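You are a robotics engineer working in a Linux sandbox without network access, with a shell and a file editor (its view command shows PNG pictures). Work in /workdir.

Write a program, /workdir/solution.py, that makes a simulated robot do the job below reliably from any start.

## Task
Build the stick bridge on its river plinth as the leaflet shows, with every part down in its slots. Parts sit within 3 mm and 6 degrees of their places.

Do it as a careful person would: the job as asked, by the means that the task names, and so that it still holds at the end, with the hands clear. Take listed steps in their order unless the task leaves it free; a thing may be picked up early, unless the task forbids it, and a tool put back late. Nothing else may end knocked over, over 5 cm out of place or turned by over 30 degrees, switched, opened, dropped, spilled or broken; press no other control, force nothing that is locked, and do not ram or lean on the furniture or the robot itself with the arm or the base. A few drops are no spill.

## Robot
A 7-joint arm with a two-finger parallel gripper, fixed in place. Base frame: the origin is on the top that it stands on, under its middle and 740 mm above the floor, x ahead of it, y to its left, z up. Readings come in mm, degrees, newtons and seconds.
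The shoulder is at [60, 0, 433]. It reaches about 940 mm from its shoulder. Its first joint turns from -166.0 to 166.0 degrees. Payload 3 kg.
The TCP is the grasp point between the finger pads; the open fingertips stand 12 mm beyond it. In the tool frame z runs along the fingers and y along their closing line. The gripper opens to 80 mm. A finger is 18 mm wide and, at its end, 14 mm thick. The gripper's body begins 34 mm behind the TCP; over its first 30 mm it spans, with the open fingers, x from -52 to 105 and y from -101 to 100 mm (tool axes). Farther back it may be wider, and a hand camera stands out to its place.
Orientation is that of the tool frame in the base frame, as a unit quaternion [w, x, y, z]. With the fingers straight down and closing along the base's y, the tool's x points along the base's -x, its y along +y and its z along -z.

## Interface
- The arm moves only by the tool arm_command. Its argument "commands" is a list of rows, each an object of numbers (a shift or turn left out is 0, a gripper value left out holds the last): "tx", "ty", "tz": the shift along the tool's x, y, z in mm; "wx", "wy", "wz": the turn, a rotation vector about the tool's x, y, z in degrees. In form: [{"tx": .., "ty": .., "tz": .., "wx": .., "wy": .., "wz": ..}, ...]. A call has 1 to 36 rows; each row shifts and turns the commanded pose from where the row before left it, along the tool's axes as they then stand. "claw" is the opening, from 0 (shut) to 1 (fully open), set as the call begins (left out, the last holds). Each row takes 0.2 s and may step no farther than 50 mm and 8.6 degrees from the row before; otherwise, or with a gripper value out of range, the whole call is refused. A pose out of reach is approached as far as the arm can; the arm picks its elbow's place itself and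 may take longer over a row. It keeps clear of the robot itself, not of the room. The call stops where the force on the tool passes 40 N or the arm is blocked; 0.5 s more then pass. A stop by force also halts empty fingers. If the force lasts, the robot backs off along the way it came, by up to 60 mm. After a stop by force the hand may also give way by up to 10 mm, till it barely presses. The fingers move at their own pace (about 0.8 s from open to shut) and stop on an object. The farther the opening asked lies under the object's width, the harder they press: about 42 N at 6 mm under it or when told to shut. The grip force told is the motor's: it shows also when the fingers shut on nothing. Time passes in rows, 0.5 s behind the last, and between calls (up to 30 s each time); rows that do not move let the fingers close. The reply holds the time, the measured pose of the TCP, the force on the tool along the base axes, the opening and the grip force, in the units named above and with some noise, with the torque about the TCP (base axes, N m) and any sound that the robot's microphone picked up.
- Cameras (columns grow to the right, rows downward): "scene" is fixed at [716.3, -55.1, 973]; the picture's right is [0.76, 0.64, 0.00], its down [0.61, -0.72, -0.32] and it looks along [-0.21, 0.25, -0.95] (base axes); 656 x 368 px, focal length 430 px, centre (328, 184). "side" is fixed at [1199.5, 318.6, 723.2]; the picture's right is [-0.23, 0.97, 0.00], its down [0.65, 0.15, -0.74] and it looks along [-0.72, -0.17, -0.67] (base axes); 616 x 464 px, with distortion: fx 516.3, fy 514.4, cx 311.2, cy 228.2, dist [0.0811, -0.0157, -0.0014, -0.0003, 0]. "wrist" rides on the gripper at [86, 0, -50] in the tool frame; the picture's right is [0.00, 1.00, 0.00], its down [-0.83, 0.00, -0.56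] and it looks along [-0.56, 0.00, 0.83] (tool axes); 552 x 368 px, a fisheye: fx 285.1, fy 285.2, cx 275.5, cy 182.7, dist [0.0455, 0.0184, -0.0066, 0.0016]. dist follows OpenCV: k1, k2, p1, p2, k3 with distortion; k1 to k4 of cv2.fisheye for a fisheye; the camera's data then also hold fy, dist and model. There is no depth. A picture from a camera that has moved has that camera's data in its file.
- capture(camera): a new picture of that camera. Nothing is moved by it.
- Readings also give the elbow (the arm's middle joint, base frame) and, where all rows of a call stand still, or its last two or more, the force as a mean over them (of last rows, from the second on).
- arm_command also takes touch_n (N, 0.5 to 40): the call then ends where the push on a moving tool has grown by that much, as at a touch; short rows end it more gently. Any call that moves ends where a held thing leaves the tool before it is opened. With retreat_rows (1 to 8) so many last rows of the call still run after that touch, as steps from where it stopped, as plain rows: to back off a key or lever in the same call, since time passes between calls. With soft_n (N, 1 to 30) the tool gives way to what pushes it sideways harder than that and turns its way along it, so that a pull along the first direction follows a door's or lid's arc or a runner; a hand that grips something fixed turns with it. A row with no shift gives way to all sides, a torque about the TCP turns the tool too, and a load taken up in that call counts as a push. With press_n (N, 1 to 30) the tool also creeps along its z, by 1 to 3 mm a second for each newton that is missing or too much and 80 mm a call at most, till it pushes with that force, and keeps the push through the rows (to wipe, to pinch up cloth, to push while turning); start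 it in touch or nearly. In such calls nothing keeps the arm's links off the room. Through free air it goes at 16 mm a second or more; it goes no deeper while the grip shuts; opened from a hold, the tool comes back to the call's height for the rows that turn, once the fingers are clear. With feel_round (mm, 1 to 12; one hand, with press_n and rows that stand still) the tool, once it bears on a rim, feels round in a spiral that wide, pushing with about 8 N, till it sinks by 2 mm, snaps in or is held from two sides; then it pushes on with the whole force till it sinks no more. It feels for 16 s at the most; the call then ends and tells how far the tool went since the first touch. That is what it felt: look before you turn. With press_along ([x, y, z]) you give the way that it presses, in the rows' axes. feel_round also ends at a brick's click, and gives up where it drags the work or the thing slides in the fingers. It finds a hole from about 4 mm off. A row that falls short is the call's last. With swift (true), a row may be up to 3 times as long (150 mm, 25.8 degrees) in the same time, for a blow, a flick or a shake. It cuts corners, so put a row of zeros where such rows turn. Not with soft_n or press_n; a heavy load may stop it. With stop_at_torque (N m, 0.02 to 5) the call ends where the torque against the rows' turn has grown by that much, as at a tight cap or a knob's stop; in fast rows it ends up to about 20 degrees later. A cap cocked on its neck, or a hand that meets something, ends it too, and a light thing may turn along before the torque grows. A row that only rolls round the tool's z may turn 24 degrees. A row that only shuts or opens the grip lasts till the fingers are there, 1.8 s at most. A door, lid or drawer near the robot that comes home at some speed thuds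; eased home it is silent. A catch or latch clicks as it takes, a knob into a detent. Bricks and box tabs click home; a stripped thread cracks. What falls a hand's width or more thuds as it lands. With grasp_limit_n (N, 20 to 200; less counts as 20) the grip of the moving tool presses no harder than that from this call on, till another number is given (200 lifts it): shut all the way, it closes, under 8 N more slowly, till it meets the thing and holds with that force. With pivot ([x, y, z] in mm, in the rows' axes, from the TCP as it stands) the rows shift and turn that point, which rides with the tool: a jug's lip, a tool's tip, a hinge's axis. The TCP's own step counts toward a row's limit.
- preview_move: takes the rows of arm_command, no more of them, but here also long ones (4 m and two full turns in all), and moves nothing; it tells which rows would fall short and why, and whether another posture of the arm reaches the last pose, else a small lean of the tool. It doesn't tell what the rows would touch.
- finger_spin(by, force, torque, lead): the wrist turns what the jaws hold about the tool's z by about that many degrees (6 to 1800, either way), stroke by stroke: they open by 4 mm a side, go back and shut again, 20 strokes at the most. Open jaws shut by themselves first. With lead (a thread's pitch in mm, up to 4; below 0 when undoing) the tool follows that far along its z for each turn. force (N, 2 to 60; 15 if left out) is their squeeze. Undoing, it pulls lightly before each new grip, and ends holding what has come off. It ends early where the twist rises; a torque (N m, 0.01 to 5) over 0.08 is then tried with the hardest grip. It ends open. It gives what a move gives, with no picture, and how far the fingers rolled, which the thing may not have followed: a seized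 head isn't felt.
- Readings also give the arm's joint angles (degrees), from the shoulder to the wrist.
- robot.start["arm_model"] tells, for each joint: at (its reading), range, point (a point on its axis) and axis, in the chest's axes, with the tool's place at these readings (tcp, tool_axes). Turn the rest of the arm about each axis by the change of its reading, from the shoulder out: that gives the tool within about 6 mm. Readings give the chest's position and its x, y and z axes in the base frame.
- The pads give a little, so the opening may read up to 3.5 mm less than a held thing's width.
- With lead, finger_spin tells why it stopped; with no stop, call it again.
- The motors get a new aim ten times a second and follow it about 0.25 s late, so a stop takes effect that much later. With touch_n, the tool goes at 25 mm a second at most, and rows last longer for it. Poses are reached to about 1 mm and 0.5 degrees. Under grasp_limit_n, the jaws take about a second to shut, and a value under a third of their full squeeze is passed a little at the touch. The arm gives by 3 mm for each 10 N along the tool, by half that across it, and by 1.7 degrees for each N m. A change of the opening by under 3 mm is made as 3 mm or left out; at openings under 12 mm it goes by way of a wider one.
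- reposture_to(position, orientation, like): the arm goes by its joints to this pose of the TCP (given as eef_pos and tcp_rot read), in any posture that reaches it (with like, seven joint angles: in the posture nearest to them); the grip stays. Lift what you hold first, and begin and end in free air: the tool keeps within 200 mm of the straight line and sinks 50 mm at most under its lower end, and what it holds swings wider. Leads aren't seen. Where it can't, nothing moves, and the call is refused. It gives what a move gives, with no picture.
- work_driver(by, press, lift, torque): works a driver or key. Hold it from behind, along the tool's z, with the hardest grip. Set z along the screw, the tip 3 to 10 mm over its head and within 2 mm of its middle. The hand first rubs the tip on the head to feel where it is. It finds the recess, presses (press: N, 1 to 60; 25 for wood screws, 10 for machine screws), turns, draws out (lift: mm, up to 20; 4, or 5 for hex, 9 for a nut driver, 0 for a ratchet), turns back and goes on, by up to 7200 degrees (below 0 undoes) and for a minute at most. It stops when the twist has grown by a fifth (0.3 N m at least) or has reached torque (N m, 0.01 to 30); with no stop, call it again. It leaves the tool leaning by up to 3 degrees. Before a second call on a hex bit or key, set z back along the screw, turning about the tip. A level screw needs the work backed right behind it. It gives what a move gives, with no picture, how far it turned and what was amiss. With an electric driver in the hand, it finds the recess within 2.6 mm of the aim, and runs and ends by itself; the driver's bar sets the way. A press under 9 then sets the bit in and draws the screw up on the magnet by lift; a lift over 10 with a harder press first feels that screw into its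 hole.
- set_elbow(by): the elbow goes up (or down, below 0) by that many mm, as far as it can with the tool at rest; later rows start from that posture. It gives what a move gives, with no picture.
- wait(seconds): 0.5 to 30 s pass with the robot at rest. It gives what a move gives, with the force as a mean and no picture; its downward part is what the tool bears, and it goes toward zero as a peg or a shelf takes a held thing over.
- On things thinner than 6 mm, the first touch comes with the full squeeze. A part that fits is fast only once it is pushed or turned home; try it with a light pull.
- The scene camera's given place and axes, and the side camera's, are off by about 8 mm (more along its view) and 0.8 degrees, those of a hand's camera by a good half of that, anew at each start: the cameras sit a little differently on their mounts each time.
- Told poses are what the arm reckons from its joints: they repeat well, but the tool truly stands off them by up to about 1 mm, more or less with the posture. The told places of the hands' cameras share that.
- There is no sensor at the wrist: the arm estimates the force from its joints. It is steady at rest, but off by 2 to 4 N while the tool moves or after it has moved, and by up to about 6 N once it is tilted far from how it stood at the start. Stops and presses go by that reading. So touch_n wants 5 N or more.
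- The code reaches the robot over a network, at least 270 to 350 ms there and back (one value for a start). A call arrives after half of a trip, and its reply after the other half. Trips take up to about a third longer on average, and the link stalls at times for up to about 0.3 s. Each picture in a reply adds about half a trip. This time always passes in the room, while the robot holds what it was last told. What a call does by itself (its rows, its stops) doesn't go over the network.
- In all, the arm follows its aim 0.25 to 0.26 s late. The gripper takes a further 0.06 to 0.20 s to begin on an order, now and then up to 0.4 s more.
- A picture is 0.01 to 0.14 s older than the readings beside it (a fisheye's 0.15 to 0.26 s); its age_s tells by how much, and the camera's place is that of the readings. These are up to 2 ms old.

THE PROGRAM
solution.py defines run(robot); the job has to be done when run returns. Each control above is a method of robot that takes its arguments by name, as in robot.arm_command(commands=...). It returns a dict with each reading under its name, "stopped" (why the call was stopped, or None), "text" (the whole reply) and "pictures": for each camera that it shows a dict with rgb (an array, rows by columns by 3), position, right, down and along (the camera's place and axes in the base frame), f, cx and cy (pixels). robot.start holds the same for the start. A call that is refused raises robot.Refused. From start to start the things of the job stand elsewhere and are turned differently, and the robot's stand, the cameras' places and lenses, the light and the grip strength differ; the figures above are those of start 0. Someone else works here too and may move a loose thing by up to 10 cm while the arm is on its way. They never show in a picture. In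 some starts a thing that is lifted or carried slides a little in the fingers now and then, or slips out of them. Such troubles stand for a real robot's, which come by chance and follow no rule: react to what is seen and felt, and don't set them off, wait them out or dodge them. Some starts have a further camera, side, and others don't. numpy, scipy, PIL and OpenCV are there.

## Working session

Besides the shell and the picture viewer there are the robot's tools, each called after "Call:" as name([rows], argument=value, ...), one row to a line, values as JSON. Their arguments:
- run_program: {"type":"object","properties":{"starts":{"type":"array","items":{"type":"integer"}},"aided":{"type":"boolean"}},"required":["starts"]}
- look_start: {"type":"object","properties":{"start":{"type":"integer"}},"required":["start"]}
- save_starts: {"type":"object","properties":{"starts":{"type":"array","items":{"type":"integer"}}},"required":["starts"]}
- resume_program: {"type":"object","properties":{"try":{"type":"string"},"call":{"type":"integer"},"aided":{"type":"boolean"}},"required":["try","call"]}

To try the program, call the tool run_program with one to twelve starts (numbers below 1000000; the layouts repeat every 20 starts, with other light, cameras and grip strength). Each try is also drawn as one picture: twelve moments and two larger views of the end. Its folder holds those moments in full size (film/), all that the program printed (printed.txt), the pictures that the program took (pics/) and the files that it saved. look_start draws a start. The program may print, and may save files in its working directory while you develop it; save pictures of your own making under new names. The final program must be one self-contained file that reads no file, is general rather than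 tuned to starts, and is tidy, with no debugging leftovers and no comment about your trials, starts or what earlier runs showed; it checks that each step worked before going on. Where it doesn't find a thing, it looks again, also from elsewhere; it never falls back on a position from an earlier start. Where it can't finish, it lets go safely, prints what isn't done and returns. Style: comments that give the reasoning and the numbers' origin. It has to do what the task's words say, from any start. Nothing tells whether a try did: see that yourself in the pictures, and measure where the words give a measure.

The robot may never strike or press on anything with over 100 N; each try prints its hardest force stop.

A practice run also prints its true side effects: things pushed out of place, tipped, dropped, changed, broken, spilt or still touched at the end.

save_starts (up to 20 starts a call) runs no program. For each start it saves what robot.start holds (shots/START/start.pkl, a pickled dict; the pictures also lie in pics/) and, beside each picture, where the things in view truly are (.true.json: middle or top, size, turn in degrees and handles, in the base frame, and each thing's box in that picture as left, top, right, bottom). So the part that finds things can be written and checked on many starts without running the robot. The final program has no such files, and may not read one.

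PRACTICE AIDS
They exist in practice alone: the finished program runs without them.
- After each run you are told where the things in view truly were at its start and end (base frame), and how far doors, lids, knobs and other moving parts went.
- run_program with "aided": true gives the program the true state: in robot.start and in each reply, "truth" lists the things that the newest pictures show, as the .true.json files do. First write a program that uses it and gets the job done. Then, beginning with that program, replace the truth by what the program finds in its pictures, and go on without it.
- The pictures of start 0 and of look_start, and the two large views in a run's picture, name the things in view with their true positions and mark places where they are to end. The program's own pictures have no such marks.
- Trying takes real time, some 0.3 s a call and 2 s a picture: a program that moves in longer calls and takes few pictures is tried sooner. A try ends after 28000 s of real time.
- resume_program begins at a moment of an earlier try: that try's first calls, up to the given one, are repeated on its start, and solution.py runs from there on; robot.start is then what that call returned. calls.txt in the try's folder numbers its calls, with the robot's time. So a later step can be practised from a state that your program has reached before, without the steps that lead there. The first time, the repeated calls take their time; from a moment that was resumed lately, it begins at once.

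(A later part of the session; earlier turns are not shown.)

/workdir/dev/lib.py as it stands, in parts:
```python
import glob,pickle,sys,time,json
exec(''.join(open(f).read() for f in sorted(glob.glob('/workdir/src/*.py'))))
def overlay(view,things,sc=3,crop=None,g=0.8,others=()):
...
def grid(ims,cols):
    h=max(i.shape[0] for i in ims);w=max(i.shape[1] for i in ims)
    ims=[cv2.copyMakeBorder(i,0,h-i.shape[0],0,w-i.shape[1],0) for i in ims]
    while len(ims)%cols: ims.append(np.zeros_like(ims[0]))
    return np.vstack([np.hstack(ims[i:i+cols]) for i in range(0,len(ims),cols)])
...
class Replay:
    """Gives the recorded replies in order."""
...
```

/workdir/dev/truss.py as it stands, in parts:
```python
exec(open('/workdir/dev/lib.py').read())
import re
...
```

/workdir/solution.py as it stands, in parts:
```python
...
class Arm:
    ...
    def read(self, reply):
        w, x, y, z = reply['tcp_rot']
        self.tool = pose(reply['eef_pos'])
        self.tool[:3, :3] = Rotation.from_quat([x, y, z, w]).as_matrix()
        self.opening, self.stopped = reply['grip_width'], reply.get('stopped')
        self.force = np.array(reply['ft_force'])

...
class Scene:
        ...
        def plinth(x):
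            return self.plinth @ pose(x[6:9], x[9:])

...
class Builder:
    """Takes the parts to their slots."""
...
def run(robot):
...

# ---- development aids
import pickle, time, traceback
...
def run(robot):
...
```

Call:
run_program(starts=[61,63,67,69,71,66,75,60,62,76])

```text
start 61: the program ran to its end; ended at 1020 s after 687 calls; force stops 42, the hardest at 90 N; side effects: none; picture: runs/021_start61/film.png
truly, at the start (base frame, mm): bridge pier middle [466.0, 453.0, 39.0], turned -45.0 degrees; bridge pier middle [381.0, 368.0, 39.0], turned -45.0 degrees; bridge pier middle [296.0, 283.0, 39.0], turned -45.0 degrees; road deck middle [236.0, 205.0, 31.0], turned -45.0 degrees; road deck middle [338.0, 103.0, 31.0], turned -45.0 degrees; side truss middle [597.0, 457.0, 57.0], turned -45.0 degrees; side truss middle [643.0, 503.0, 57.0], turned -45.0 degrees; cross tie middle [189.0, 148.0, 26.0], turned -135.0 degrees; cross tie middle [281.0, 56.0, 26.0], turned -135.0 degrees; cross tie middle [199.0, 66.0, 26.0], turned -135.0 degrees
truly, at the end (base frame, mm): bridge pier middle [553.0, 357.0, 43.0], turned 45.0 degrees; bridge pier middle [473.0, 276.0, 43.0], turned -135.0 degrees; bridge pier middle [283.0, 335.0, 39.0], turned -51.0 degrees; road deck middle [236.0, 205.0, 31.0], turned -45.0 degrees; road deck middle [338.0, 103.0, 31.0], turned -45.0 degrees; side truss middle [597.0, 457.0, 57.0], turned -45.0 degrees; side truss middle [643.0, 503.0, 57.0], turned -45.0 degrees; cross tie middle [189.0, 148.0, 26.0], turned -135.0 degrees; cross tie middle [281.0, 56.0, 26.0], turned -135.0 degrees; cross tie middle [199.0, 67.0, 26.0], turned -135.0 degrees; river plinth middle [473.0, 276.0, 25.0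], turned -135.0 degrees; red craft board middle [441.0, 308.0, 18.0], turned -135.0 degrees; stick bridge leaflet middle [761.0, 169.0, 133.0], turned -132.0 degrees
pier [ 0.28 -0.05 -0.55 -0.41 -0.74 -0.02] 0.37
[279] SLIDE pier [ 0.01  0.03 -0.26  0.19 -0.44  0.1 ] 0.37
[279] AGAIN pier at (475, 277, 48) 24.43 26.27
[281] SLIDE pier [-0.04 -0.03 -0.35  0.14 -0.3   0.03] 0.39
[284] SLIDE pier [ 0.01  0.05 -0.02 -0.02 -0.53 -0.02] 0.39
[284] AGAIN pier at (474, 278, 49) 24.94 26.67
[286] SLIDE pier [ 0.   -0.01  0.01  0.04  0.01  0.  ] 0.38
[289] SLIDE pier [ 0.   -0.01 -0.14  0.06 -0.32 -0.02] 0.38
[289] AGAIN pier at (475, 278, 49) 25.04 26.67
[291] SLIDE pier [-0.03  0.01 -0.31  0.09 -0.34 -0.01] 0.37
[293] SLIDE pier [ 0.24 -0.06 -1.32  0.05 -0.02  0.03] 0.38
[295] SLIDE pier [ 16.09  -1.26 -12.14  -0.36 -17.15  -0.25] 0.40
[299] SLIDE pier [ 8.36 -0.68 -1.75 -0.09  9.34 -0.14] 0.42
[299] AGAIN pier at (489, 267, 72) 46.60 51.47
[301] SLIDE pier [ 0.81 -0.46 -8.79 -0.28 -4.63 -0.06] 0.62
[309] SLIDE pier [-1.99  0.26 -2.53 -0.02 -2.86 -0.06] 0.53
[309] AGAIN pier at (489, 268, 83) 54.48 65.52
[311] SLIDE pier [ 0.83  0.05  2.02 -0.15  1.56  0.04] 0.52
[313] SLIDE pier [ 0.27  0.11  1.04 -0.    0.57 -0.13] 0.49
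[315] SLIDE pier [ 2.13 -0.15  2.47 -0.1   2.49  0.05] 0.61
[319] SLIDE pier [-3.34  0.27 -6.82 -0.1  -5.01  0.26] 0.46
[319] AGAIN pier at (484, 276, 84) 54.75 66.61
[320] RETRY the pier doesn't go in
[339] RETRY moved: pier at (294, 283, 47)
[365] SHORT [  0.81  -2.42 -10.16   0.07   0.09  -0.22]
[366] SHORT [-0.89  2.42 10.41 -0.3  -0.12 -0.  ]
[369] SLIDE pier [ 6.07  0.07  0.14 -0.79 20.58  0.16] 0.59
[371] SLIDE pier [-4.57  0.28  3.13  0.17  0.32 -0.09] 0.59
[374] AGAIN pier at (474, 276, 42) 18.45 20.29
[380] AGAIN pier at (474, 276, 41) 18.09 18.48
[386] SLIDE pier [-1.47 -0.06 -2.17  0.14 -1.71 -0.06] 0.59
[386] AGAIN pier at (474, 276, 43) 19.22 21.23
[394] AGAIN pier at (475, 275, 42) 18.49 19.86
[400] AGAIN pier at (475, 275, 41) 17.74 18.13
[406] AGAIN pier at (474, 276, 41) 17.36 18.27
[407] RETRY the pier doesn't go in
[430] RETRY moved: pier at (470, 280, 20), pier at (301, 294, 37)
[480] RETRY moved: pier at (327, 321, 18)
[504] RETRY the fingers missed the pier at (341, 312, 19)
[530] RETRY the fingers missed the pier at (341, 312, 19)
[556] RETRY the fingers missed the pier at (341, 312, 18)
[582] RETRY the fingers missed the pier at (341, 312, 19)
[610] RETRY the fingers missed the pier at (341, 312, 19)
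[640] RETRY the fingers missed the pier at (341, 311, 19)
Not done: no part can be brought to the pier at (114, 0, 4) of the plinth
calls 687 pictures 157 previews 130 t [1019.5] cpu 85

start 63: the program ran to its end; ended at 391 s after 243 calls; force stops 0; side effects: none; picture: runs/021_start63/film.png
truly, at the start (base frame, mm): bridge pier middle [466.0, 453.0, 39.0], turned -45.0 degrees; bridge pier middle [381.0, 368.0, 39.0], turned -45.0 degrees; bridge pier middle [296.0, 283.0, 39.0], turned -45.0 degrees; road deck middle [236.0, 205.0, 31.0], turned -45.0 degrees; road deck middle [338.0, 103.0, 31.0], turned -45.0 degrees; side truss middle [597.0, 457.0, 57.0], turned -45.0 degrees; side truss middle [643.0, 503.0, 57.0], turned -45.0 degrees; cross tie middle [189.0, 148.0, 26.0], turned -135.0 degrees; cross tie middle [281.0, 56.0, 26.0], turned -135.0 degrees; cross tie middle [199.0, 66.0, 26.0], turned -135.0 degrees; red craft board middle [441.0, 308.0, 18.0], turned -135.0 degrees; river plinth middle [473.0, 276.0, 25.0], turned -135.0 degrees
truly, at the end (base frame, mm): bridge pier middle [554.0, 357.0, 43.0], turned 45.0 degrees; bridge pier middle [474.0, 277.0, 43.0], turned 45.0 degrees; bridge pier middle [393.0, 196.0, 43.0], turned 45.0 degrees; road deck middle [433.0, 236.0, 57.0], turned -135.0 degrees; road deck middle [514.0, 317.0, 57.0], turned -135.0 degrees; side truss middle [497.0, 253.0, 83.0], turned -135.0 degrees; side truss middle [451.0, 300.0, 83.0], turned -135.0 degrees; cross tie middle [514.0, 317.0, 114.0], turned -135.0 degrees; cross tie middle [473.0, 277.0, 114.0], turned -135.0 degrees; cross tie middle [434.0, 237.0, 114.0], turned -136.0 degrees; river plinth middle [474.0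, 276.0, 25.0], turned -135.0 degrees; red craft board middle [441.0, 308.0, 18.0], turned -135.0 degrees; stick bridge leaflet middle [727.0, 155.0, 133.0], turned -140.0 degrees
calls 243 pictures 60 previews 15 t [390.4] cpu 39

start 67: the program ran to its end; ended at 377 s after 236 calls; force stops 0; side effects: none; picture: runs/021_start67/film.png
truly, at the start (base frame, mm): bridge pier middle [466.0, 453.0, 39.0], turned -45.0 degrees; bridge pier middle [381.0, 368.0, 39.0], turned -45.0 degrees; bridge pier middle [296.0, 283.0, 39.0], turned -45.0 degrees; road deck middle [236.0, 205.0, 31.0], turned -45.0 degrees; road deck middle [338.0, 103.0, 31.0], turned -45.0 degrees; side truss middle [597.0, 457.0, 57.0], turned -45.0 degrees; side truss middle [643.0, 503.0, 57.0], turned -45.0 degrees; cross tie middle [189.0, 148.0, 26.0], turned -135.0 degrees; cross tie middle [281.0, 56.0, 26.0], turned -135.0 degrees; cross tie middle [199.0, 66.0, 26.0], turned -135.0 degrees; red craft board middle [441.0, 308.0, 18.0], turned -135.0 degrees; river plinth middle [473.0, 276.0, 25.0], turned -135.0 degrees
truly, at the end (base frame, mm): bridge pier middle [554.0, 357.0, 43.0], turned 45.0 degrees; bridge pier middle [474.0, 276.0, 43.0], turned 45.0 degrees; bridge pier middle [393.0, 196.0, 43.0], turned 45.0 degrees; road deck middle [434.0, 237.0, 57.0], turned -135.0 degrees; road deck middle [514.0, 317.0, 57.0], turned -135.0 degrees; side truss middle [497.0, 253.0, 83.0], turned -135.0 degrees; side truss middle [450.0, 300.0, 83.0], turned -135.0 degrees; cross tie middle [514.0, 317.0, 114.0], turned -135.0 degrees; cross tie middle [473.0, 276.0, 114.0], turned -135.0 degrees; cross tie middle [433.0, 236.0, 114.0], turned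 -135.0 degrees; river plinth middle [473.0, 276.0, 25.0], turned -135.0 degrees; red craft board middle [441.0, 308.0, 18.0], turned -135.0 degrees; stick bridge leaflet middle [734.0, 180.0, 133.0], turned -139.0 degrees
[114] SLIDE deck [-0.01 -0.02  0.03 -0.07 -0.03  0.09] 0.49
[194] SLIDE tie [-1.58  0.16  6.47 -0.34 -9.54  0.34] 0.97
calls 236 pictures 62 previews 15 t [376.3] cpu 40

start 69: the program ran to its end; ended at 433 s after 277 calls; force stops 0; side effects: none; picture: runs/021_start69/film.png
truly, at the start (base frame, mm): bridge pier middle [391.0, 300.0, 39.0], turned 180.0 degrees; bridge pier middle [391.0, 420.0, 39.0], turned 180.0 degrees; bridge pier middle [391.0, 540.0, 39.0], turned 180.0 degrees; road deck middle [378.0, 638.0, 31.0], turned 180.0 degrees; road deck middle [234.0, 638.0, 31.0], turned 180.0 degrees; side truss middle [301.0, 205.0, 57.0], turned 180.0 degrees; side truss middle [301.0, 140.0, 57.0], turned 180.0 degrees; cross tie middle [371.0, 712.0, 26.0], turned 90.0 degrees; cross tie middle [241.0, 712.0, 26.0], turned 90.0 degrees; cross tie middle [306.0, 762.0, 26.0], turned 90.0 degrees; stick bridge leaflet middle [-5.0, 470.0, 133.0], turned 83.0 degrees; river plinth middle [261.0, 420.0, 25.0], turned 90.0 degrees; red craft board middle [306.0, 420.0, 18.0], turned 90.0 degrees
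truly, at the end (base frame, mm): bridge pier middle [262.0, 307.0, 43.0], turned -90.0 degrees; bridge pier middle [262.0, 420.0, 43.0], turned -91.0 degrees; bridge pier middle [262.0, 535.0, 43.0], turned -90.0 degrees; road deck middle [262.0, 478.0, 57.0], turned 90.0 degrees; road deck middle [262.0, 363.0, 57.0], turned 90.0 degrees; side truss middle [229.0, 421.0, 83.0], turned -90.0 degrees; side truss middle [295.0, 420.0, 83.0], turned 90.0 degrees; cross tie middle [262.0, 363.0, 114.0], turned 89.0 degrees; cross tie middle [262.0, 421.0, 114.0], turned 89.0 degrees; cross tie middle [263.0, 478.0, 114.0], turned 89.0 degrees; river plinth middle [262.0, 420.0, 25.0], turned 90.0 degrees; red craft board middle [306.0, 420.0, 18.0], turned 90.0 degrees; stick bridge leaflet middle [-5.0, 470.0, 133.0], turned 83.0 degrees
[22] RETRY moved: pier at (392, 300, 19)
[163] RETRY the truss at (302, 138, 84) slipped out of the fingers
calls 277 pictures 69 previews 24 t [433.1] cpu 44

start 71: the program ran to its end; ended at 416 s after 263 calls; force stops 0; side effects: none; picture: runs/021_start71/film.png
truly, at the start (base frame, mm): bridge pier middle [441.0, 300.0, 39.0], turned 180.0 degrees; bridge pier middle [441.0, 420.0, 39.0], turned 180.0 degrees; bridge pier middle [441.0, 540.0, 39.0], turned 180.0 degrees; road deck middle [428.0, 638.0, 31.0], turned 180.0 degrees; road deck middle [284.0, 638.0, 31.0], turned 180.0 degrees; side truss middle [351.0, 205.0, 57.0], turned 180.0 degrees; side truss middle [351.0, 140.0, 57.0], turned 180.0 degrees; cross tie middle [421.0, 712.0, 26.0], turned 90.0 degrees; cross tie middle [291.0, 712.0, 26.0], turned 90.0 degrees; cross tie middle [356.0, 762.0, 26.0], turned 90.0 degrees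; red craft board middle [356.0, 420.0, 18.0], turned 90.0 degrees; river plinth middle [311.0, 420.0, 25.0], turned 90.0 degrees
truly, at the end (base frame, mm): bridge pier middle [312.0, 307.0, 43.0], turned -90.0 degrees; bridge pier middle [311.0, 421.0, 43.0], turned -90.0 degrees; bridge pier middle [311.0, 535.0, 43.0], turned -90.0 degrees; road deck middle [311.0, 478.0, 57.0], turned 90.0 degrees; road deck middle [311.0, 364.0, 57.0], turned 90.0 degrees; side truss middle [278.0, 421.0, 83.0], turned -90.0 degrees; side truss middle [344.0, 421.0, 83.0], turned -90.0 degrees; cross tie middle [311.0, 365.0, 114.0], turned 90.0 degrees; cross tie middle [311.0, 421.0, 114.0], turned 90.0 degrees; cross tie middle [312.0, 479.0, 114.0], turned 90.0 degrees; river plinth middle [311.0, 420.0, 25.0], turned 90.0 degrees; red craft board middle [356.0, 420.0, 18.0], turned 90.0 degrees; stick bridge leaflet middle [33.0, 508.0, 133.0], turned 91.0 degrees
[70] RETRY the pier at (441, 541, 60) slipped out of the fingers
[243] SLIDE tie [ 2.06  0.31 -0.74  0.09  0.73 -0.16] 0.98
calls 263 pictures 66 previews 21 t [415.6] cpu 41

start 66: the program ran to its end; ended at 616 s after 369 calls; force stops 2, the hardest at 52 N; side effects: none; picture: runs/021_start66/film.png
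truly, at the start (base frame, mm): bridge pier middle [400.0, -241.0, 39.0], turned 90.0 degrees; bridge pier middle [520.0, -241.0, 39.0], turned 90.0 degrees; bridge pier middle [640.0, -241.0, 39.0], turned 90.0 degrees; road deck middle [738.0, -228.0, 31.0], turned 90.0 degrees; road deck middle [738.0, -84.0, 31.0], turned 90.0 degrees; side truss middle [305.0, -151.0, 57.0], turned 90.0 degrees; side truss middle [240.0, -151.0, 57.0], turned 90.0 degrees; cross tie middle [812.0, -221.0, 26.0], turned 0.0 degrees; cross tie middle [812.0, -91.0, 26.0], turned 0.0 degrees; cross tie middle [862.0, -156.0, 26.0], turned 0.0 degrees; river plinth middle [520.0, -111.0, 25.0], turned 0.0 degrees; red craft board middle [520.0, -156.0, 18.0], turned 0.0 degrees
truly, at the end (base frame, mm): bridge pier middle [407.0, -112.0, 43.0], turned -180.0 degrees; bridge pier middle [516.0, -202.0, 36.0], turned -90.0 degrees; bridge pier middle [520.0, -111.0, 43.0], turned -180.0 degrees; road deck middle [738.0, -228.0, 31.0], turned 90.0 degrees; road deck middle [738.0, -84.0, 31.0], turned 90.0 degrees; side truss middle [305.0, -151.0, 57.0], turned 90.0 degrees; side truss middle [240.0, -151.0, 57.0], turned 90.0 degrees; cross tie middle [812.0, -221.0, 26.0], turned 0.0 degrees; cross tie middle [812.0, -91.0, 26.0], turned 0.0 degrees; cross tie middle [862.0, -156.0, 26.0], turned 0.0 degrees; river plinth middle [521.0, -112.0, 25.0], turned 0.0 degrees; red craft board middle [520.0, -156.0, 18.0], turned 0.0 degrees; stick bridge leaflet middle [562.0, 194.0, 133.0], turned 7.0 degrees
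[49] RETRY the pier at (520, -130, 81) slipped out of the fingers
[116] RETRY the pier at (609, -206, 59) slipped out of the fingers
[188] RETRY the arm was stopped: stopped in row 1: the force on the tool passed its limit at 40 N (the readings are from after the stop); the commanded pose is now the measured one
[260] SHORT [ -0.45  -1.99 -14.72  -0.99   0.48   0.34]
[262] RETRY the arm was stopped: stopped in row 1: the force on the tool passed its limit at 52 N (the readings are from after the stop); the commanded pose is now the measured one
[334] SLIDE pier [-1.04  0.1  -0.81 -0.1   4.67 -0.08] 0.85
[336] SLIDE pier [ 0.5   0.02  4.67  0.1   6.98 -0.04] 0.52
[338] SLIDE pier [ 0.03  0.03 -0.4  -0.37  0.3   0.06] 0.50
[343] SLIDE pier [-0.13  0.05  1.32  0.11 10.16 -0.03] 0.63
[343] AGAIN pier at (520, -115, 31) -0.28 15.31
[345] SLIDE pier [ 4.16 -0.04  5.25  0.13  4.68 -0.09] 0.71
[347] SLIDE pier [ 2.07  0.02  4.24  0.19  2.89 -0.08] 0.65
[349] SLIDE pier [-3.49 -0.02 -7.15  0.01 -4.94  0.02] 0.63
[356] SLIDE pier [ 2.26 -0.06  2.38 -0.11  1.98  0.04] 0.72
[356] AGAIN pier at (520, -112, 29) 4.57 7.70
Not done: no part can be brought to the pier at (114, 0, 4) of the plinth
calls 369 pictures 93 previews 72 t [615.8] cpu 137

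start 75: the program ran to its end; ended at 417 s after 273 calls; force stops 0; side effects: none; picture: runs/021_start75/film.png
truly, at the start (base frame, mm): bridge pier middle [650.0, 291.0, 39.0], turned -90.0 degrees; bridge pier middle [530.0, 291.0, 39.0], turned -90.0 degrees; bridge pier middle [410.0, 291.0, 39.0], turned -90.0 degrees; road deck middle [312.0, 278.0, 31.0], turned -90.0 degrees; road deck middle [312.0, 134.0, 31.0], turned -90.0 degrees; side truss middle [745.0, 201.0, 57.0], turned -90.0 degrees; side truss middle [810.0, 201.0, 57.0], turned -90.0 degrees; cross tie middle [238.0, 271.0, 26.0], turned 180.0 degrees; cross tie middle [238.0, 141.0, 26.0], turned 180.0 degrees; cross tie middle [188.0, 206.0, 26.0], turned 180.0 degrees; red craft board middle [530.0, 206.0, 18.0], turned 180.0 degrees; river plinth middle [530.0, 161.0, 25.0], turned 180.0 degrees
truly, at the end (base frame, mm): bridge pier middle [645.0, 160.0, 43.0], turned 0.0 degrees; bridge pier middle [530.0, 161.0, 43.0], turned 0.0 degrees; bridge pier middle [417.0, 161.0, 43.0], turned 0.0 degrees; road deck middle [474.0, 160.0, 57.0], turned 180.0 degrees; road deck middle [587.0, 161.0, 57.0], turned 180.0 degrees; side truss middle [531.0, 127.0, 83.0], turned 180.0 degrees; side truss middle [530.0, 193.0, 83.0], turned 180.0 degrees; cross tie middle [530.0, 161.0, 114.0], turned -179.0 degrees; cross tie middle [588.0, 161.0, 114.0], turned -179.0 degrees; cross tie middle [473.0, 160.0, 114.0], turned -179.0 degrees; river plinth middle [531.0, 160.0, 25.0], turned 180.0 degrees; red craft board middle [530.0, 206.0, 18.0], turned -180.0 degrees; stick bridge leaflet middle [576.0, -114.0, 133.0], turned 168.0 degrees
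[48] RETRY the pier at (529, 290, 83) slipped out of the fingers
[249] SLIDE tie [ 3.66  0.05  1.32  0.01  1.82 -0.02] 0.99
calls 273 pictures 67 previews 25 t [416.6] cpu 40

start 60: the program ran to its end; ended at 392 s after 240 calls; force stops 0; side effects: none; picture: runs/021_start60/film.png
truly, at the start (base frame, mm): bridge pier middle [489.0, 77.0, 39.0], turned 135.0 degrees; bridge pier middle [573.0, 162.0, 39.0], turned 135.0 degrees; bridge pier middle [658.0, 247.0, 39.0], turned 135.0 degrees; road deck middle [718.0, 325.0, 31.0], turned 135.0 degrees; road deck middle [617.0, 427.0, 31.0], turned 135.0 degrees; side truss middle [358.0, 74.0, 57.0], turned 135.0 degrees; side truss middle [312.0, 28.0, 57.0], turned 135.0 degrees; cross tie middle [766.0, 383.0, 26.0], turned 45.0 degrees; cross tie middle [674.0, 475.0, 26.0], turned 45.0 degrees; cross tie middle [755.0, 464.0, 26.0], turned 45.0 degrees
truly, at the end (base frame, mm): bridge pier middle [400.0, 173.0, 43.0], turned -135.0 degrees; bridge pier middle [481.0, 254.0, 43.0], turned -135.0 degrees; bridge pier middle [562.0, 334.0, 43.0], turned -135.0 degrees; road deck middle [522.0, 295.0, 57.0], turned 45.0 degrees; road deck middle [440.0, 213.0, 57.0], turned 45.0 degrees; side truss middle [458.0, 277.0, 83.0], turned 45.0 degrees; side truss middle [504.0, 230.0, 83.0], turned 45.0 degrees; cross tie middle [440.0, 214.0, 114.0], turned 44.0 degrees; cross tie middle [481.0, 254.0, 114.0], turned 44.0 degrees; cross tie middle [522.0, 294.0, 114.0], turned 45.0 degrees; river plinth middle [482.0, 254.0, 25.0], turned 45.0 degrees; red craft board middle [513.0, 222.0, 18.0], turned 45.0 degrees; stick bridge leaflet middle [253.0, 444.0, 133.0], turned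 42.0 degrees
[153] SLIDE truss [-0.36  0.08  2.83  0.21  3.21  0.27] 0.68
[218] SLIDE tie [ 2.34  0.04  1.94 -0.13  0.06  0.16] 0.99
calls 240 pictures 61 previews 15 t [391.7] cpu 39

start 62: the program ran to its end; ended at 286 s after 161 calls; force stops 0; side effects: none; picture: runs/021_start62/film.png
truly, at the start (base frame, mm): bridge pier middle [489.0, 77.0, 39.0], turned 135.0 degrees; bridge pier middle [573.0, 162.0, 39.0], turned 135.0 degrees; bridge pier middle [658.0, 247.0, 39.0], turned 135.0 degrees; road deck middle [718.0, 325.0, 31.0], turned 135.0 degrees; road deck middle [617.0, 427.0, 31.0], turned 135.0 degrees; side truss middle [358.0, 74.0, 57.0], turned 135.0 degrees; side truss middle [312.0, 28.0, 57.0], turned 135.0 degrees; cross tie middle [766.0, 383.0, 26.0], turned 45.0 degrees; cross tie middle [674.0, 475.0, 26.0], turned 45.0 degrees; cross tie middle [755.0, 464.0, 26.0], turned 45.0 degrees; red craft board middle [513.0, 222.0, 18.0], turned 45.0 degrees; river plinth middle [481.0, 254.0, 25.0], turned 45.0 degrees
truly, at the end (base frame, mm): bridge pier middle [402.0, 173.0, 43.0], turned -135.0 degrees; bridge pier middle [482.0, 254.0, 43.0], turned -135.0 degrees; bridge pier middle [580.0, 318.0, 50.0], turned -152.0 degrees; road deck middle [718.0, 325.0, 31.0], turned 135.0 degrees; road deck middle [617.0, 427.0, 31.0], turned 135.0 degrees; side truss middle [358.0, 74.0, 57.0], turned 135.0 degrees; side truss middle [312.0, 28.0, 57.0], turned 135.0 degrees; cross tie middle [766.0, 383.0, 26.0], turned 45.0 degrees; cross tie middle [674.0, 475.0, 26.0], turned 45.0 degrees; cross tie middle [755.0, 464.0, 26.0], turned 45.0 degrees; river plinth middle [482.0, 254.0, 25.0], turned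 45.0 degrees; red craft board middle [513.0, 222.0, 18.0], turned 45.0 degrees; stick bridge leaflet middle [324.0, 446.0, 133.0], turned 46.0 degrees
[51] RETRY the pier at (573, 165, 82) slipped out of the fingers
[99] RETRY the pier at (563, 334, 60) slipped out of the fingers
Not done: no part can be brought to the pier at (114, 0, 4) of the plinth
calls 161 pictures 41 previews 28 t [285.7] cpu 58

start 76: the program ran to its end; ended at 372 s after 239 calls; force stops 0; side effects: none; picture: runs/021_start76/film.png
truly, at the start (base frame, mm): bridge pier middle [391.0, 300.0, 39.0], turned 180.0 degrees; bridge pier middle [391.0, 420.0, 39.0], turned 180.0 degrees; bridge pier middle [391.0, 540.0, 39.0], turned 180.0 degrees; road deck middle [378.0, 638.0, 31.0], turned 180.0 degrees; road deck middle [234.0, 638.0, 31.0], turned 180.0 degrees; side truss middle [301.0, 205.0, 57.0], turned 180.0 degrees; side truss middle [301.0, 140.0, 57.0], turned 180.0 degrees; cross tie middle [371.0, 712.0, 26.0], turned 90.0 degrees; cross tie middle [241.0, 712.0, 26.0], turned 90.0 degrees; cross tie middle [306.0, 762.0, 26.0], turned 90.0 degrees; river plinth middle [261.0, 420.0, 25.0], turned 90.0 degrees; red craft board middle [306.0, 420.0, 18.0], turned 90.0 degrees; stick bridge leaflet middle [12.0, 445.0, 133.0], turned 86.0 degrees
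truly, at the end (base frame, mm): bridge pier middle [261.0, 306.0, 43.0], turned -90.0 degrees; bridge pier middle [262.0, 419.0, 43.0], turned -90.0 degrees; bridge pier middle [262.0, 534.0, 43.0], turned -90.0 degrees; road deck middle [262.0, 477.0, 57.0], turned 90.0 degrees; road deck middle [262.0, 363.0, 57.0], turned 90.0 degrees; side truss middle [229.0, 420.0, 83.0], turned -90.0 degrees; side truss middle [295.0, 420.0, 83.0], turned -90.0 degrees; cross tie middle [262.0, 363.0, 114.0], turned 90.0 degrees; cross tie middle [262.0, 420.0, 114.0], turned 90.0 degrees; cross tie middle [262.0, 476.0, 114.0], turned 90.0 degrees; river plinth middle [262.0, 420.0, 25.0], turned 90.0 degrees; red craft board middle [306.0, 420.0, 18.0], turned 90.0 degrees; stick bridge leaflet middle [12.0, 445.0, 133.0], turned 86.0 degrees
calls 239 pictures 61 previews 15 t [371.9] cpu 39
```

```bash
cd /workdir; grep -v "candidate\|registered" runs/021_start61/debug.txt | awk -F'[][]' '$2<=235' | cut -c1-150 | tail -n +3 | head -70
```

```text
[20] TAKE pier at (467, 453, 18) ('pier', 180, (33, 28), 0, 0)
[22]   close look [ 0.03 -0.5   0.09  0.02 -0.09 -0.29] 0.83
[25]   gripped 21.60 [-0.23  0.45 -0.28  0.19  0.24 -0.09]
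[29]   in hand pier [-0.14  0.04 -0.46 -0.42  0.29 -0.26] 0.91
[31]   pushed to [-0.3  -0.11  0.37  0.11  0.07 -0.08] [-1.5 -2.2  5.8]
[32]   in hand pier [-0.04 -0.05  0.01 -0.07  0.07  0.13] 0.90
[32]   seat [-0.58  0.77 -0.38] [-0.36  1.01 -0.11]
[37]   placed pier at (-114, 0, 4) of the plinth [ 0.05  0.58 -0.24  0.28  0.09 -0.05] -0.12 0.82
[37]    level [ 0.14  0.39 -0.02  0.    0.   -0.06] 0.81
[38] TAKE pier at (381, 369, 18) ('pier', 180, (0, 11.5), 0, 0)
[40]   close look [ 0.14 -0.38  0.36  0.1  -0.07 -0.11] 0.89
[43]   gripped 21.60 [ 0.    0.52  0.02  0.01 -0.    0.03]
[45]      ! arm_command stopped in row 11: the held thing left the tool; the command  [0.1, 0.1, 2.6]
[45] RETRY the pier at (473, 276, 82) slipped out of the fingers
[74] parts tie at (198, 66, 19) tie at (188, 148, 18) tie at (280, 55, 19) deck at (338, 102, 26) deck at (236, 205, 26) pier at (296, 284, 18) truss 
[84]   inspected pier at (-114, 0, 4) of the plinth [ 0.22  0.45 -0.22  0.68 -0.27  0.01] 0.78
[85] TAKE pier at (296, 284, 18) ('pier', 180, (0, 11.5), 0, 0)
[87]   close look [ 0.06  0.28  0.41  0.11  0.07 -0.03] 0.92
[90]   gripped 21.60 [-0.55  0.2   0.1  -0.06  0.16 -0.09]
[93]      ! arm_command stopped in row 1: the force on the tool passed its limit at   [-1.8, -1.0, 6.2]
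[93] RETRY the arm was stopped: stopped in row 1: the force on the tool passed its limit at 40 N (the readings are from after the stop); the commanded
[103] parts tie at (198, 66, 19) tie at (188, 148, 18) tie at (280, 55, 19) deck at (338, 102, 26) deck at (236, 205, 26) pier at (296, 283, 18) truss
[113]   inspected pier at (-114, 0, 4) of the plinth [ 0.15  0.56 -0.31  0.79 -0.17  0.  ] 0.77
[114] TAKE pier at (296, 283, 18) ('pier', 180, (0, 11.5), 0, 0)
[116]   close look [-0.02 -0.38  0.61  0.06  0.13  0.02] 0.90
[119]   gripped 21.60 [ 0.55 -0.26  0.01  0.03  0.07  0.17]
[122]      ! arm_command stopped in row 1: the force on the tool passed its limit at   [0.6, -2.5, 6.1]
[122] RETRY the arm was stopped: stopped in row 1: the force on the tool passed its limit at 40 N (the readings are from after the stop); the commande
[132] parts tie at (198, 66, 19) tie at (188, 148, 18) tie at (280, 55, 19) deck at (338, 102, 26) deck at (236, 205, 26) pier at (296, 283, 19) truss
[142]   inspected pier at (-114, 0, 4) of the plinth [ 0.23  0.39 -0.22  0.59 -0.31 -0.02] 0.77
[143] TAKE pier at (296, 283, 19) ('pier', 180, (0, 11.5), 0, 0)
[145]   close look [ 0.85 -0.14  0.16  0.06 -0.22  0.22] 0.89
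[148]   gripped 21.60 [-0.14  0.05  0.08 -0.06 -0.15  0.32]
[151]      ! arm_command stopped in row 1: the force on the tool passed its limit at   [-0.8, -1.0, 0.1]
[151] RETRY the arm was stopped: stopped in row 1: the force on the tool passed its limit at 40 N (the readings are from after the stop); the commande
[159] parts tie at (198, 66, 19) tie at (188, 148, 18) tie at (280, 55, 19) deck at (338, 102, 26) deck at (236, 205, 26) pier at (295, 283, 19) truss
[169]   inspected pier at (-114, 0, 4) of the plinth [ 0.22  0.54 -0.26  0.83 -0.29 -0.01] 0.77
[170] TAKE pier at (295, 283, 19) ('pier', 180, (0, 11.5), 0, 0)
[172]   close look [-0.01  0.11  0.06  0.06  0.08  0.44] 0.87
[175]   gripped 21.60 [ 0.18  0.17 -0.26  0.32  0.22  0.08]
[178]      ! arm_command stopped in row 1: the force on the tool passed its limit at   [-0.7, 0.6, 4.8]
[178] RETRY the arm was stopped: stopped in row 1: the force on the tool passed its limit at 40 N (the readings are from after the stop); the commande
[185] parts tie at (198, 66, 19) tie at (188, 148, 18) tie at (280, 55, 19) deck at (338, 102, 26) deck at (236, 205, 26) pier at (295, 283, 18) truss
[195]   inspected pier at (-114, 0, 4) of the plinth [ 0.21  0.47 -0.29  0.66 -0.29 -0.  ] 0.76
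[196] TAKE pier at (295, 283, 18) ('pier', 180, (0, 11.5), 0, 0)
[198]   close look [ 0.76 -0.52  0.27  0.09  0.19  0.17] 0.88
[201]   gripped 21.60 [ 0.38  0.39 -0.89  0.24 -0.07 -0.45]
[204] SHORT [  0.86  -3.34 -13.72  -0.19   0.25   0.04]
[205] SHORT [-0.53  3.71 14.   -0.03 -0.36 -0.  ]
[207]      ! arm_command stopped in row 2: the force on the tool passed its limit at   [-0.8, 0.1, 5.7]
[207] RETRY the arm was stopped: stopped in row 2: the force on the tool passed its limit at 40 N (the readings are from after the stop); the commande
[217] parts tie at (198, 66, 19) tie at (188, 148, 18) tie at (280, 55, 19) deck at (338, 102, 26) deck at (236, 205, 26) pier at (294, 283, 18) truss
[227]   inspected pier at (-114, 0, 4) of the plinth [ 0.16  0.46 -0.28  0.67 -0.22  0.02] 0.77
[228] TAKE pier at (294, 283, 18) ('pier', 180, (0, 11.5), 0, 0)
[230]   close look [ 1.27 -0.74  0.19  0.1  -0.1   0.24] 0.86
[233]   gripped 21.60 [ 0.14 -0.35  0.11  0.21 -0.03 -0.27]
```

```bash
cd /workdir; grep -v "registered" runs/021_start66/debug.txt | awk -F'[][]' '$2>=44 && $2<=190' | grep -v "candidate.* 0\.[0-7][0-9]$" | cut -c1-150 | head -50
```

```text
[47]   gripped 21.70 [-0.48 -0.17  0.3   0.26 -0.13 -0.24]
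[49]      ! arm_command stopped in row 10: the held thing left the tool; the command  [-1.0, -1.1, -0.7]
[49] RETRY the pier at (520, -130, 81) slipped out of the fingers
[56]   candidate pier 0.84 [ -2.56 -41.99   0.45  -0.03   0.02  59.78] 0.41 0.95
[56]   candidate pier 0.61 [ 342.05 -233.13    0.2    -0.02   -0.02 -179.45] 0.10 1.00
[56]   candidate pier 0.51 [-393.27 -236.86    0.18   -0.     -0.01    2.8 ] 0.16 1.00
[60]   candidate pier 0.84 [ -2.53 -41.99   0.39  -0.03   0.    59.96] 0.40 0.95
[60]   candidate pier 0.63 [ 324.03 -233.24    0.2    -0.     -0.02 -179.78] 0.15 1.00
[60]   candidate pier 0.51 [-393.27 -236.86    0.18   -0.     -0.01    2.8 ] 0.16 1.00
[64]   candidate pier 0.88 [  2.08 -39.59   0.29   0.     0.08  63.81] 0.40 0.97
[64]   candidate pier 0.63 [ 324.03 -233.24    0.2    -0.     -0.02 -179.78] 0.15 1.00
[68]   candidate pier 0.88 [  0.97 -41.44   0.52   0.    -0.01  65.45] 0.32 0.99
[68]   candidate pier 0.63 [ 324.03 -233.24    0.2    -0.     -0.02 -179.78] 0.15 1.00
[68]   candidate pier 0.49 [ 375.61 -236.82    0.2     0.      0.01  165.78] 0.04 1.00
[78]   candidate pier 0.92 [ -1.57 -40.18   0.31   0.1   -0.09  60.41] 0.33 0.97
[78]   candidate pier 0.48 [ -8.91 -53.47  -0.09  -0.01   0.07  59.64] 0.27 0.87
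[78]   candidate pier 0.46 [  2.65 -31.49   0.15   0.04  -0.02  65.51] 0.25 0.95
[78]   candidate pier 0.45 [-410.43 -237.13    0.29   -0.     -0.03    0.56] 0.19 1.00
[88]   candidate pier 0.92 [  2.04 -39.75   0.45  -0.13   0.26  63.98] 0.36 0.97
[88]   candidate pier 0.48 [ -7.81 -53.99   0.4   -0.03   0.06  61.63] 0.25 0.83
[88]   candidate pier 0.45 [-406.37 -237.2     0.24    0.     -0.01    0.5 ] 0.19 1.00
[88]   candidate pier 0.44 [  4.24 -34.9    0.06  -0.01   0.12  59.62] 0.32 0.95
[98]   candidate pier 0.91 [  1.79 -39.86   0.99  -0.13   0.39  63.79] 0.36 0.97
[98]   candidate pier 0.47 [ -6.73 -54.76   0.04  -0.03   0.03  63.82] 0.25 0.85
[98]   candidate pier 0.44 [  2.58 -35.55   0.54   0.01  -0.04  61.64] 0.29 0.96
[98]   candidate pier 0.42 [-426.61 -237.34    0.27    0.02   -0.07    0.54] 0.19 1.00
[98] parts tie at (863, -156, 19) tie at (813, -90, 18) tie at (813, -221, 18) deck at (738, -228, 26) deck at (738, -83, 26) pier at (640, -241, 18) 
[108]   inspected pier at (-114, 0, 4) of the plinth [-0.03  0.41 -0.16  0.67 -0.06 -0.06] 0.79
[109] TAKE pier at (640, -241, 18) ('pier', 0, (0, 11.5), 0, 0)
[111]   close look [-0.04  0.21  0.61  0.03 -0.02 -0.08] 0.90
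[114]   gripped 21.70 [ 0.04  0.2  -0.24  0.21  0.3   0.12]
[116]      ! arm_command stopped in row 3: the held thing left the tool; the commande  [0.8, -0.8, 0.2]
[116] RETRY the pier at (609, -206, 59) slipped out of the fingers
[123]   candidate pier 0.96 [ 109.88 -117.6    -0.74   -0.25   -0.06   10.53] 0.81 1.00
[123]   candidate pier 0.76 [ -2.32 -38.89   0.38  -0.1    0.1   59.81] 0.40 0.98
[123]   candidate pier 0.63 [110.31   0.24   0.13  -0.07   0.01  89.26] 0.28 0.94
[123]   candidate pier 0.57 [-294.42 -277.56    0.19   -0.01    0.03   52.17] 0.13 1.00
[123]   candidate pier 0.56 [  3.98 -21.82   0.15   0.02  -0.    70.5 ] 0.25 0.94
[127]   candidate pier 0.87 [ -0.79 -40.51   0.8    0.05  -0.17  62.33] 0.35 0.99
[127]   candidate pier 0.59 [-106.38 -255.96    0.19    0.      0.     54.42] 0.04 1.00
[127]   candidate pier 0.57 [-294.42 -277.56    0.19   -0.01    0.03   52.17] 0.13 1.00
[127]   candidate pier 0.53 [ -89.01 -226.45    0.22    0.     -0.01   58.89] 0.03 0.82
[131]   candidate pier 0.86 [ -0.68 -39.63   0.72   0.01  -0.    63.34] 0.32 0.98
[131]   candidate pier 0.57 [-105.96 -255.03    0.16   -0.      0.     54.05] 0.04 1.00
[131]   candidate pier 0.57 [-292.61 -276.32    0.17    0.     -0.01   53.04] 0.10 1.00
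[135]   candidate pier 0.93 [ -0.16 -39.29   0.44   0.05  -0.1   63.95] 0.32 0.98
[135]   candidate pier 0.57 [-292.61 -276.32    0.17    0.     -0.01   53.04] 0.10 1.00
[145]   candidate pier 0.92 [  0.02 -39.17   0.32   0.03  -0.05  64.04] 0.31 0.98
[145]   candidate pier 0.57 [-292.61 -276.32    0.17    0.     -0.01   53.04] 0.10 1.00
[156]   candidate pier 0.92 [  0.67 -38.96   1.    -0.09   0.02  65.26] 0.32 0.98
```

```bash
cd /workdir; mkdir -p cases; cat > dev/dump.py <<'E'
"""Replays a run with its own source and dumps the scene and views of each search after a loss."""
import sys,pickle,numpy as np
run_name=sys.argv[1]
src=open(f'/workdir/runs/{run_name}/solution.py').read().split('# ---- development aids')[0]
lib=open('/workdir/dev/lib.py').read().replace("exec(''.join(open(f).read() for f in sorted(glob.glob('/workdir/src/*.py'))))","")
exec(src); exec(lib)
def debug(*a): pass
R=Replay(run_name,int(sys.argv[2]))
old=Builder.find_parts; oldlook=Builder.look_down
def find_parts(self,views=()):
    if not self.last_seen: return old(self,views)
    self.got=[]; case=dict(plinth=self.scene.plinth.copy(),parts=[(p.kind,p.T.copy(),bool(p.slot)) for p in self.scene.parts],near=list(self.last_seen),at=R.i)
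    try: old(self,views)
    finally:
        case['views']=[(v.picture,v.camera,v.tool) for v in self.got]
        name=f'/workdir/cases/{run_name}_{case["at"]}.pkl'; pickle.dump(case,open(name,'wb')); print(name,len(self.got),case['near'])
def look_down(self,*a,**k):
    v=oldlook(self,*a,**k)
    if hasattr(self,'got'): self.got+=v
    return v
Builder.find_parts=find_parts; Builder.look_down=look_down
try: run(R)
except End as e: print('END',e)
E
(python3 dev/dump.py 021_start61 80 & python3 dev/dump.py 021_start66 170 & python3 dev/dump.py 021_start62 170 & python3 dev/dump.py 014_start22 120 & python3 dev/dump.py 021_start69 180 & python3 dev/dump.py 021_start71 90 & python3 dev/dump.py 021_start75 70 & python3 dev/dump.py 019_start41 120; wait) 2>&1 | cut -c1-200; nproc
```

```text
/workdir/cases/021_start75_48.pkl 2 [array([529.47616389, 290.39763616,  82.62067835])]
END 
/workdir/cases/019_start41_100.pkl 2 [array([338.53452443, 103.46401377,  76.95318107])]
END 
/workdir/cases/021_start71_70.pkl 2 [array([441.06234447, 541.21519161,  60.09042143])]
END 
/workdir/cases/021_start69_22.pkl 2 [array([391.94527277, 299.70226379,  18.78675394])]
/workdir/cases/021_start69_163.pkl 2 [array([302.01234345, 138.30723271,  83.78643889])]
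END 
/workdir/cases/014_start22_48.pkl 2 [array([511.09214522, 224.72605762,  65.77152444])]
/workdir/cases/014_start22_86.pkl 2 [array([535.97611066, 202.88293252,  18.77682476])]
/workdir/cases/014_start22_97.pkl 5 [array([530.23850812, 180.70229276,  18.95939206])]
END 
/workdir/cases/021_start61_45.pkl 8 [array([472.90110834, 276.09888646,  81.81795219])]
END 
/workdir/cases/021_start62_51.pkl 2 [array([572.52486036, 165.34907651,  82.0298212 ])]
/workdir/cases/021_start62_99.pkl 14 [array([562.75950188, 334.2074178 ,  59.86357264])]
Not done: no part can be brought to the pier at (114, 0, 4) of the plinth
/workdir/cases/021_start66_49.pkl 14 [array([ 520.46488573, -130.0757226 ,   81.09663872])]
/workdir/cases/021_start66_116.pkl 14 [array([ 608.67691342, -206.47370431,   58.86372583])]
END 
2
```

```bash
cd /workdir; cat > /tmp/a.py <<'E'
exec(open('dev/lib.py').read())
ims=[]
for n in ['021_start61_45','021_start62_99','021_start66_116','014_start22_48']:
    c=pickle.load(open(f'cases/{n}.pkl','rb'))
    for p,C,t in c['views'][:2]: ims.append(p['rgb'][...,::-1])
cv2.imwrite('pics/a.png',grid(ims,2))
E
python3 /tmp/a.py
```

```text
(no output)
```

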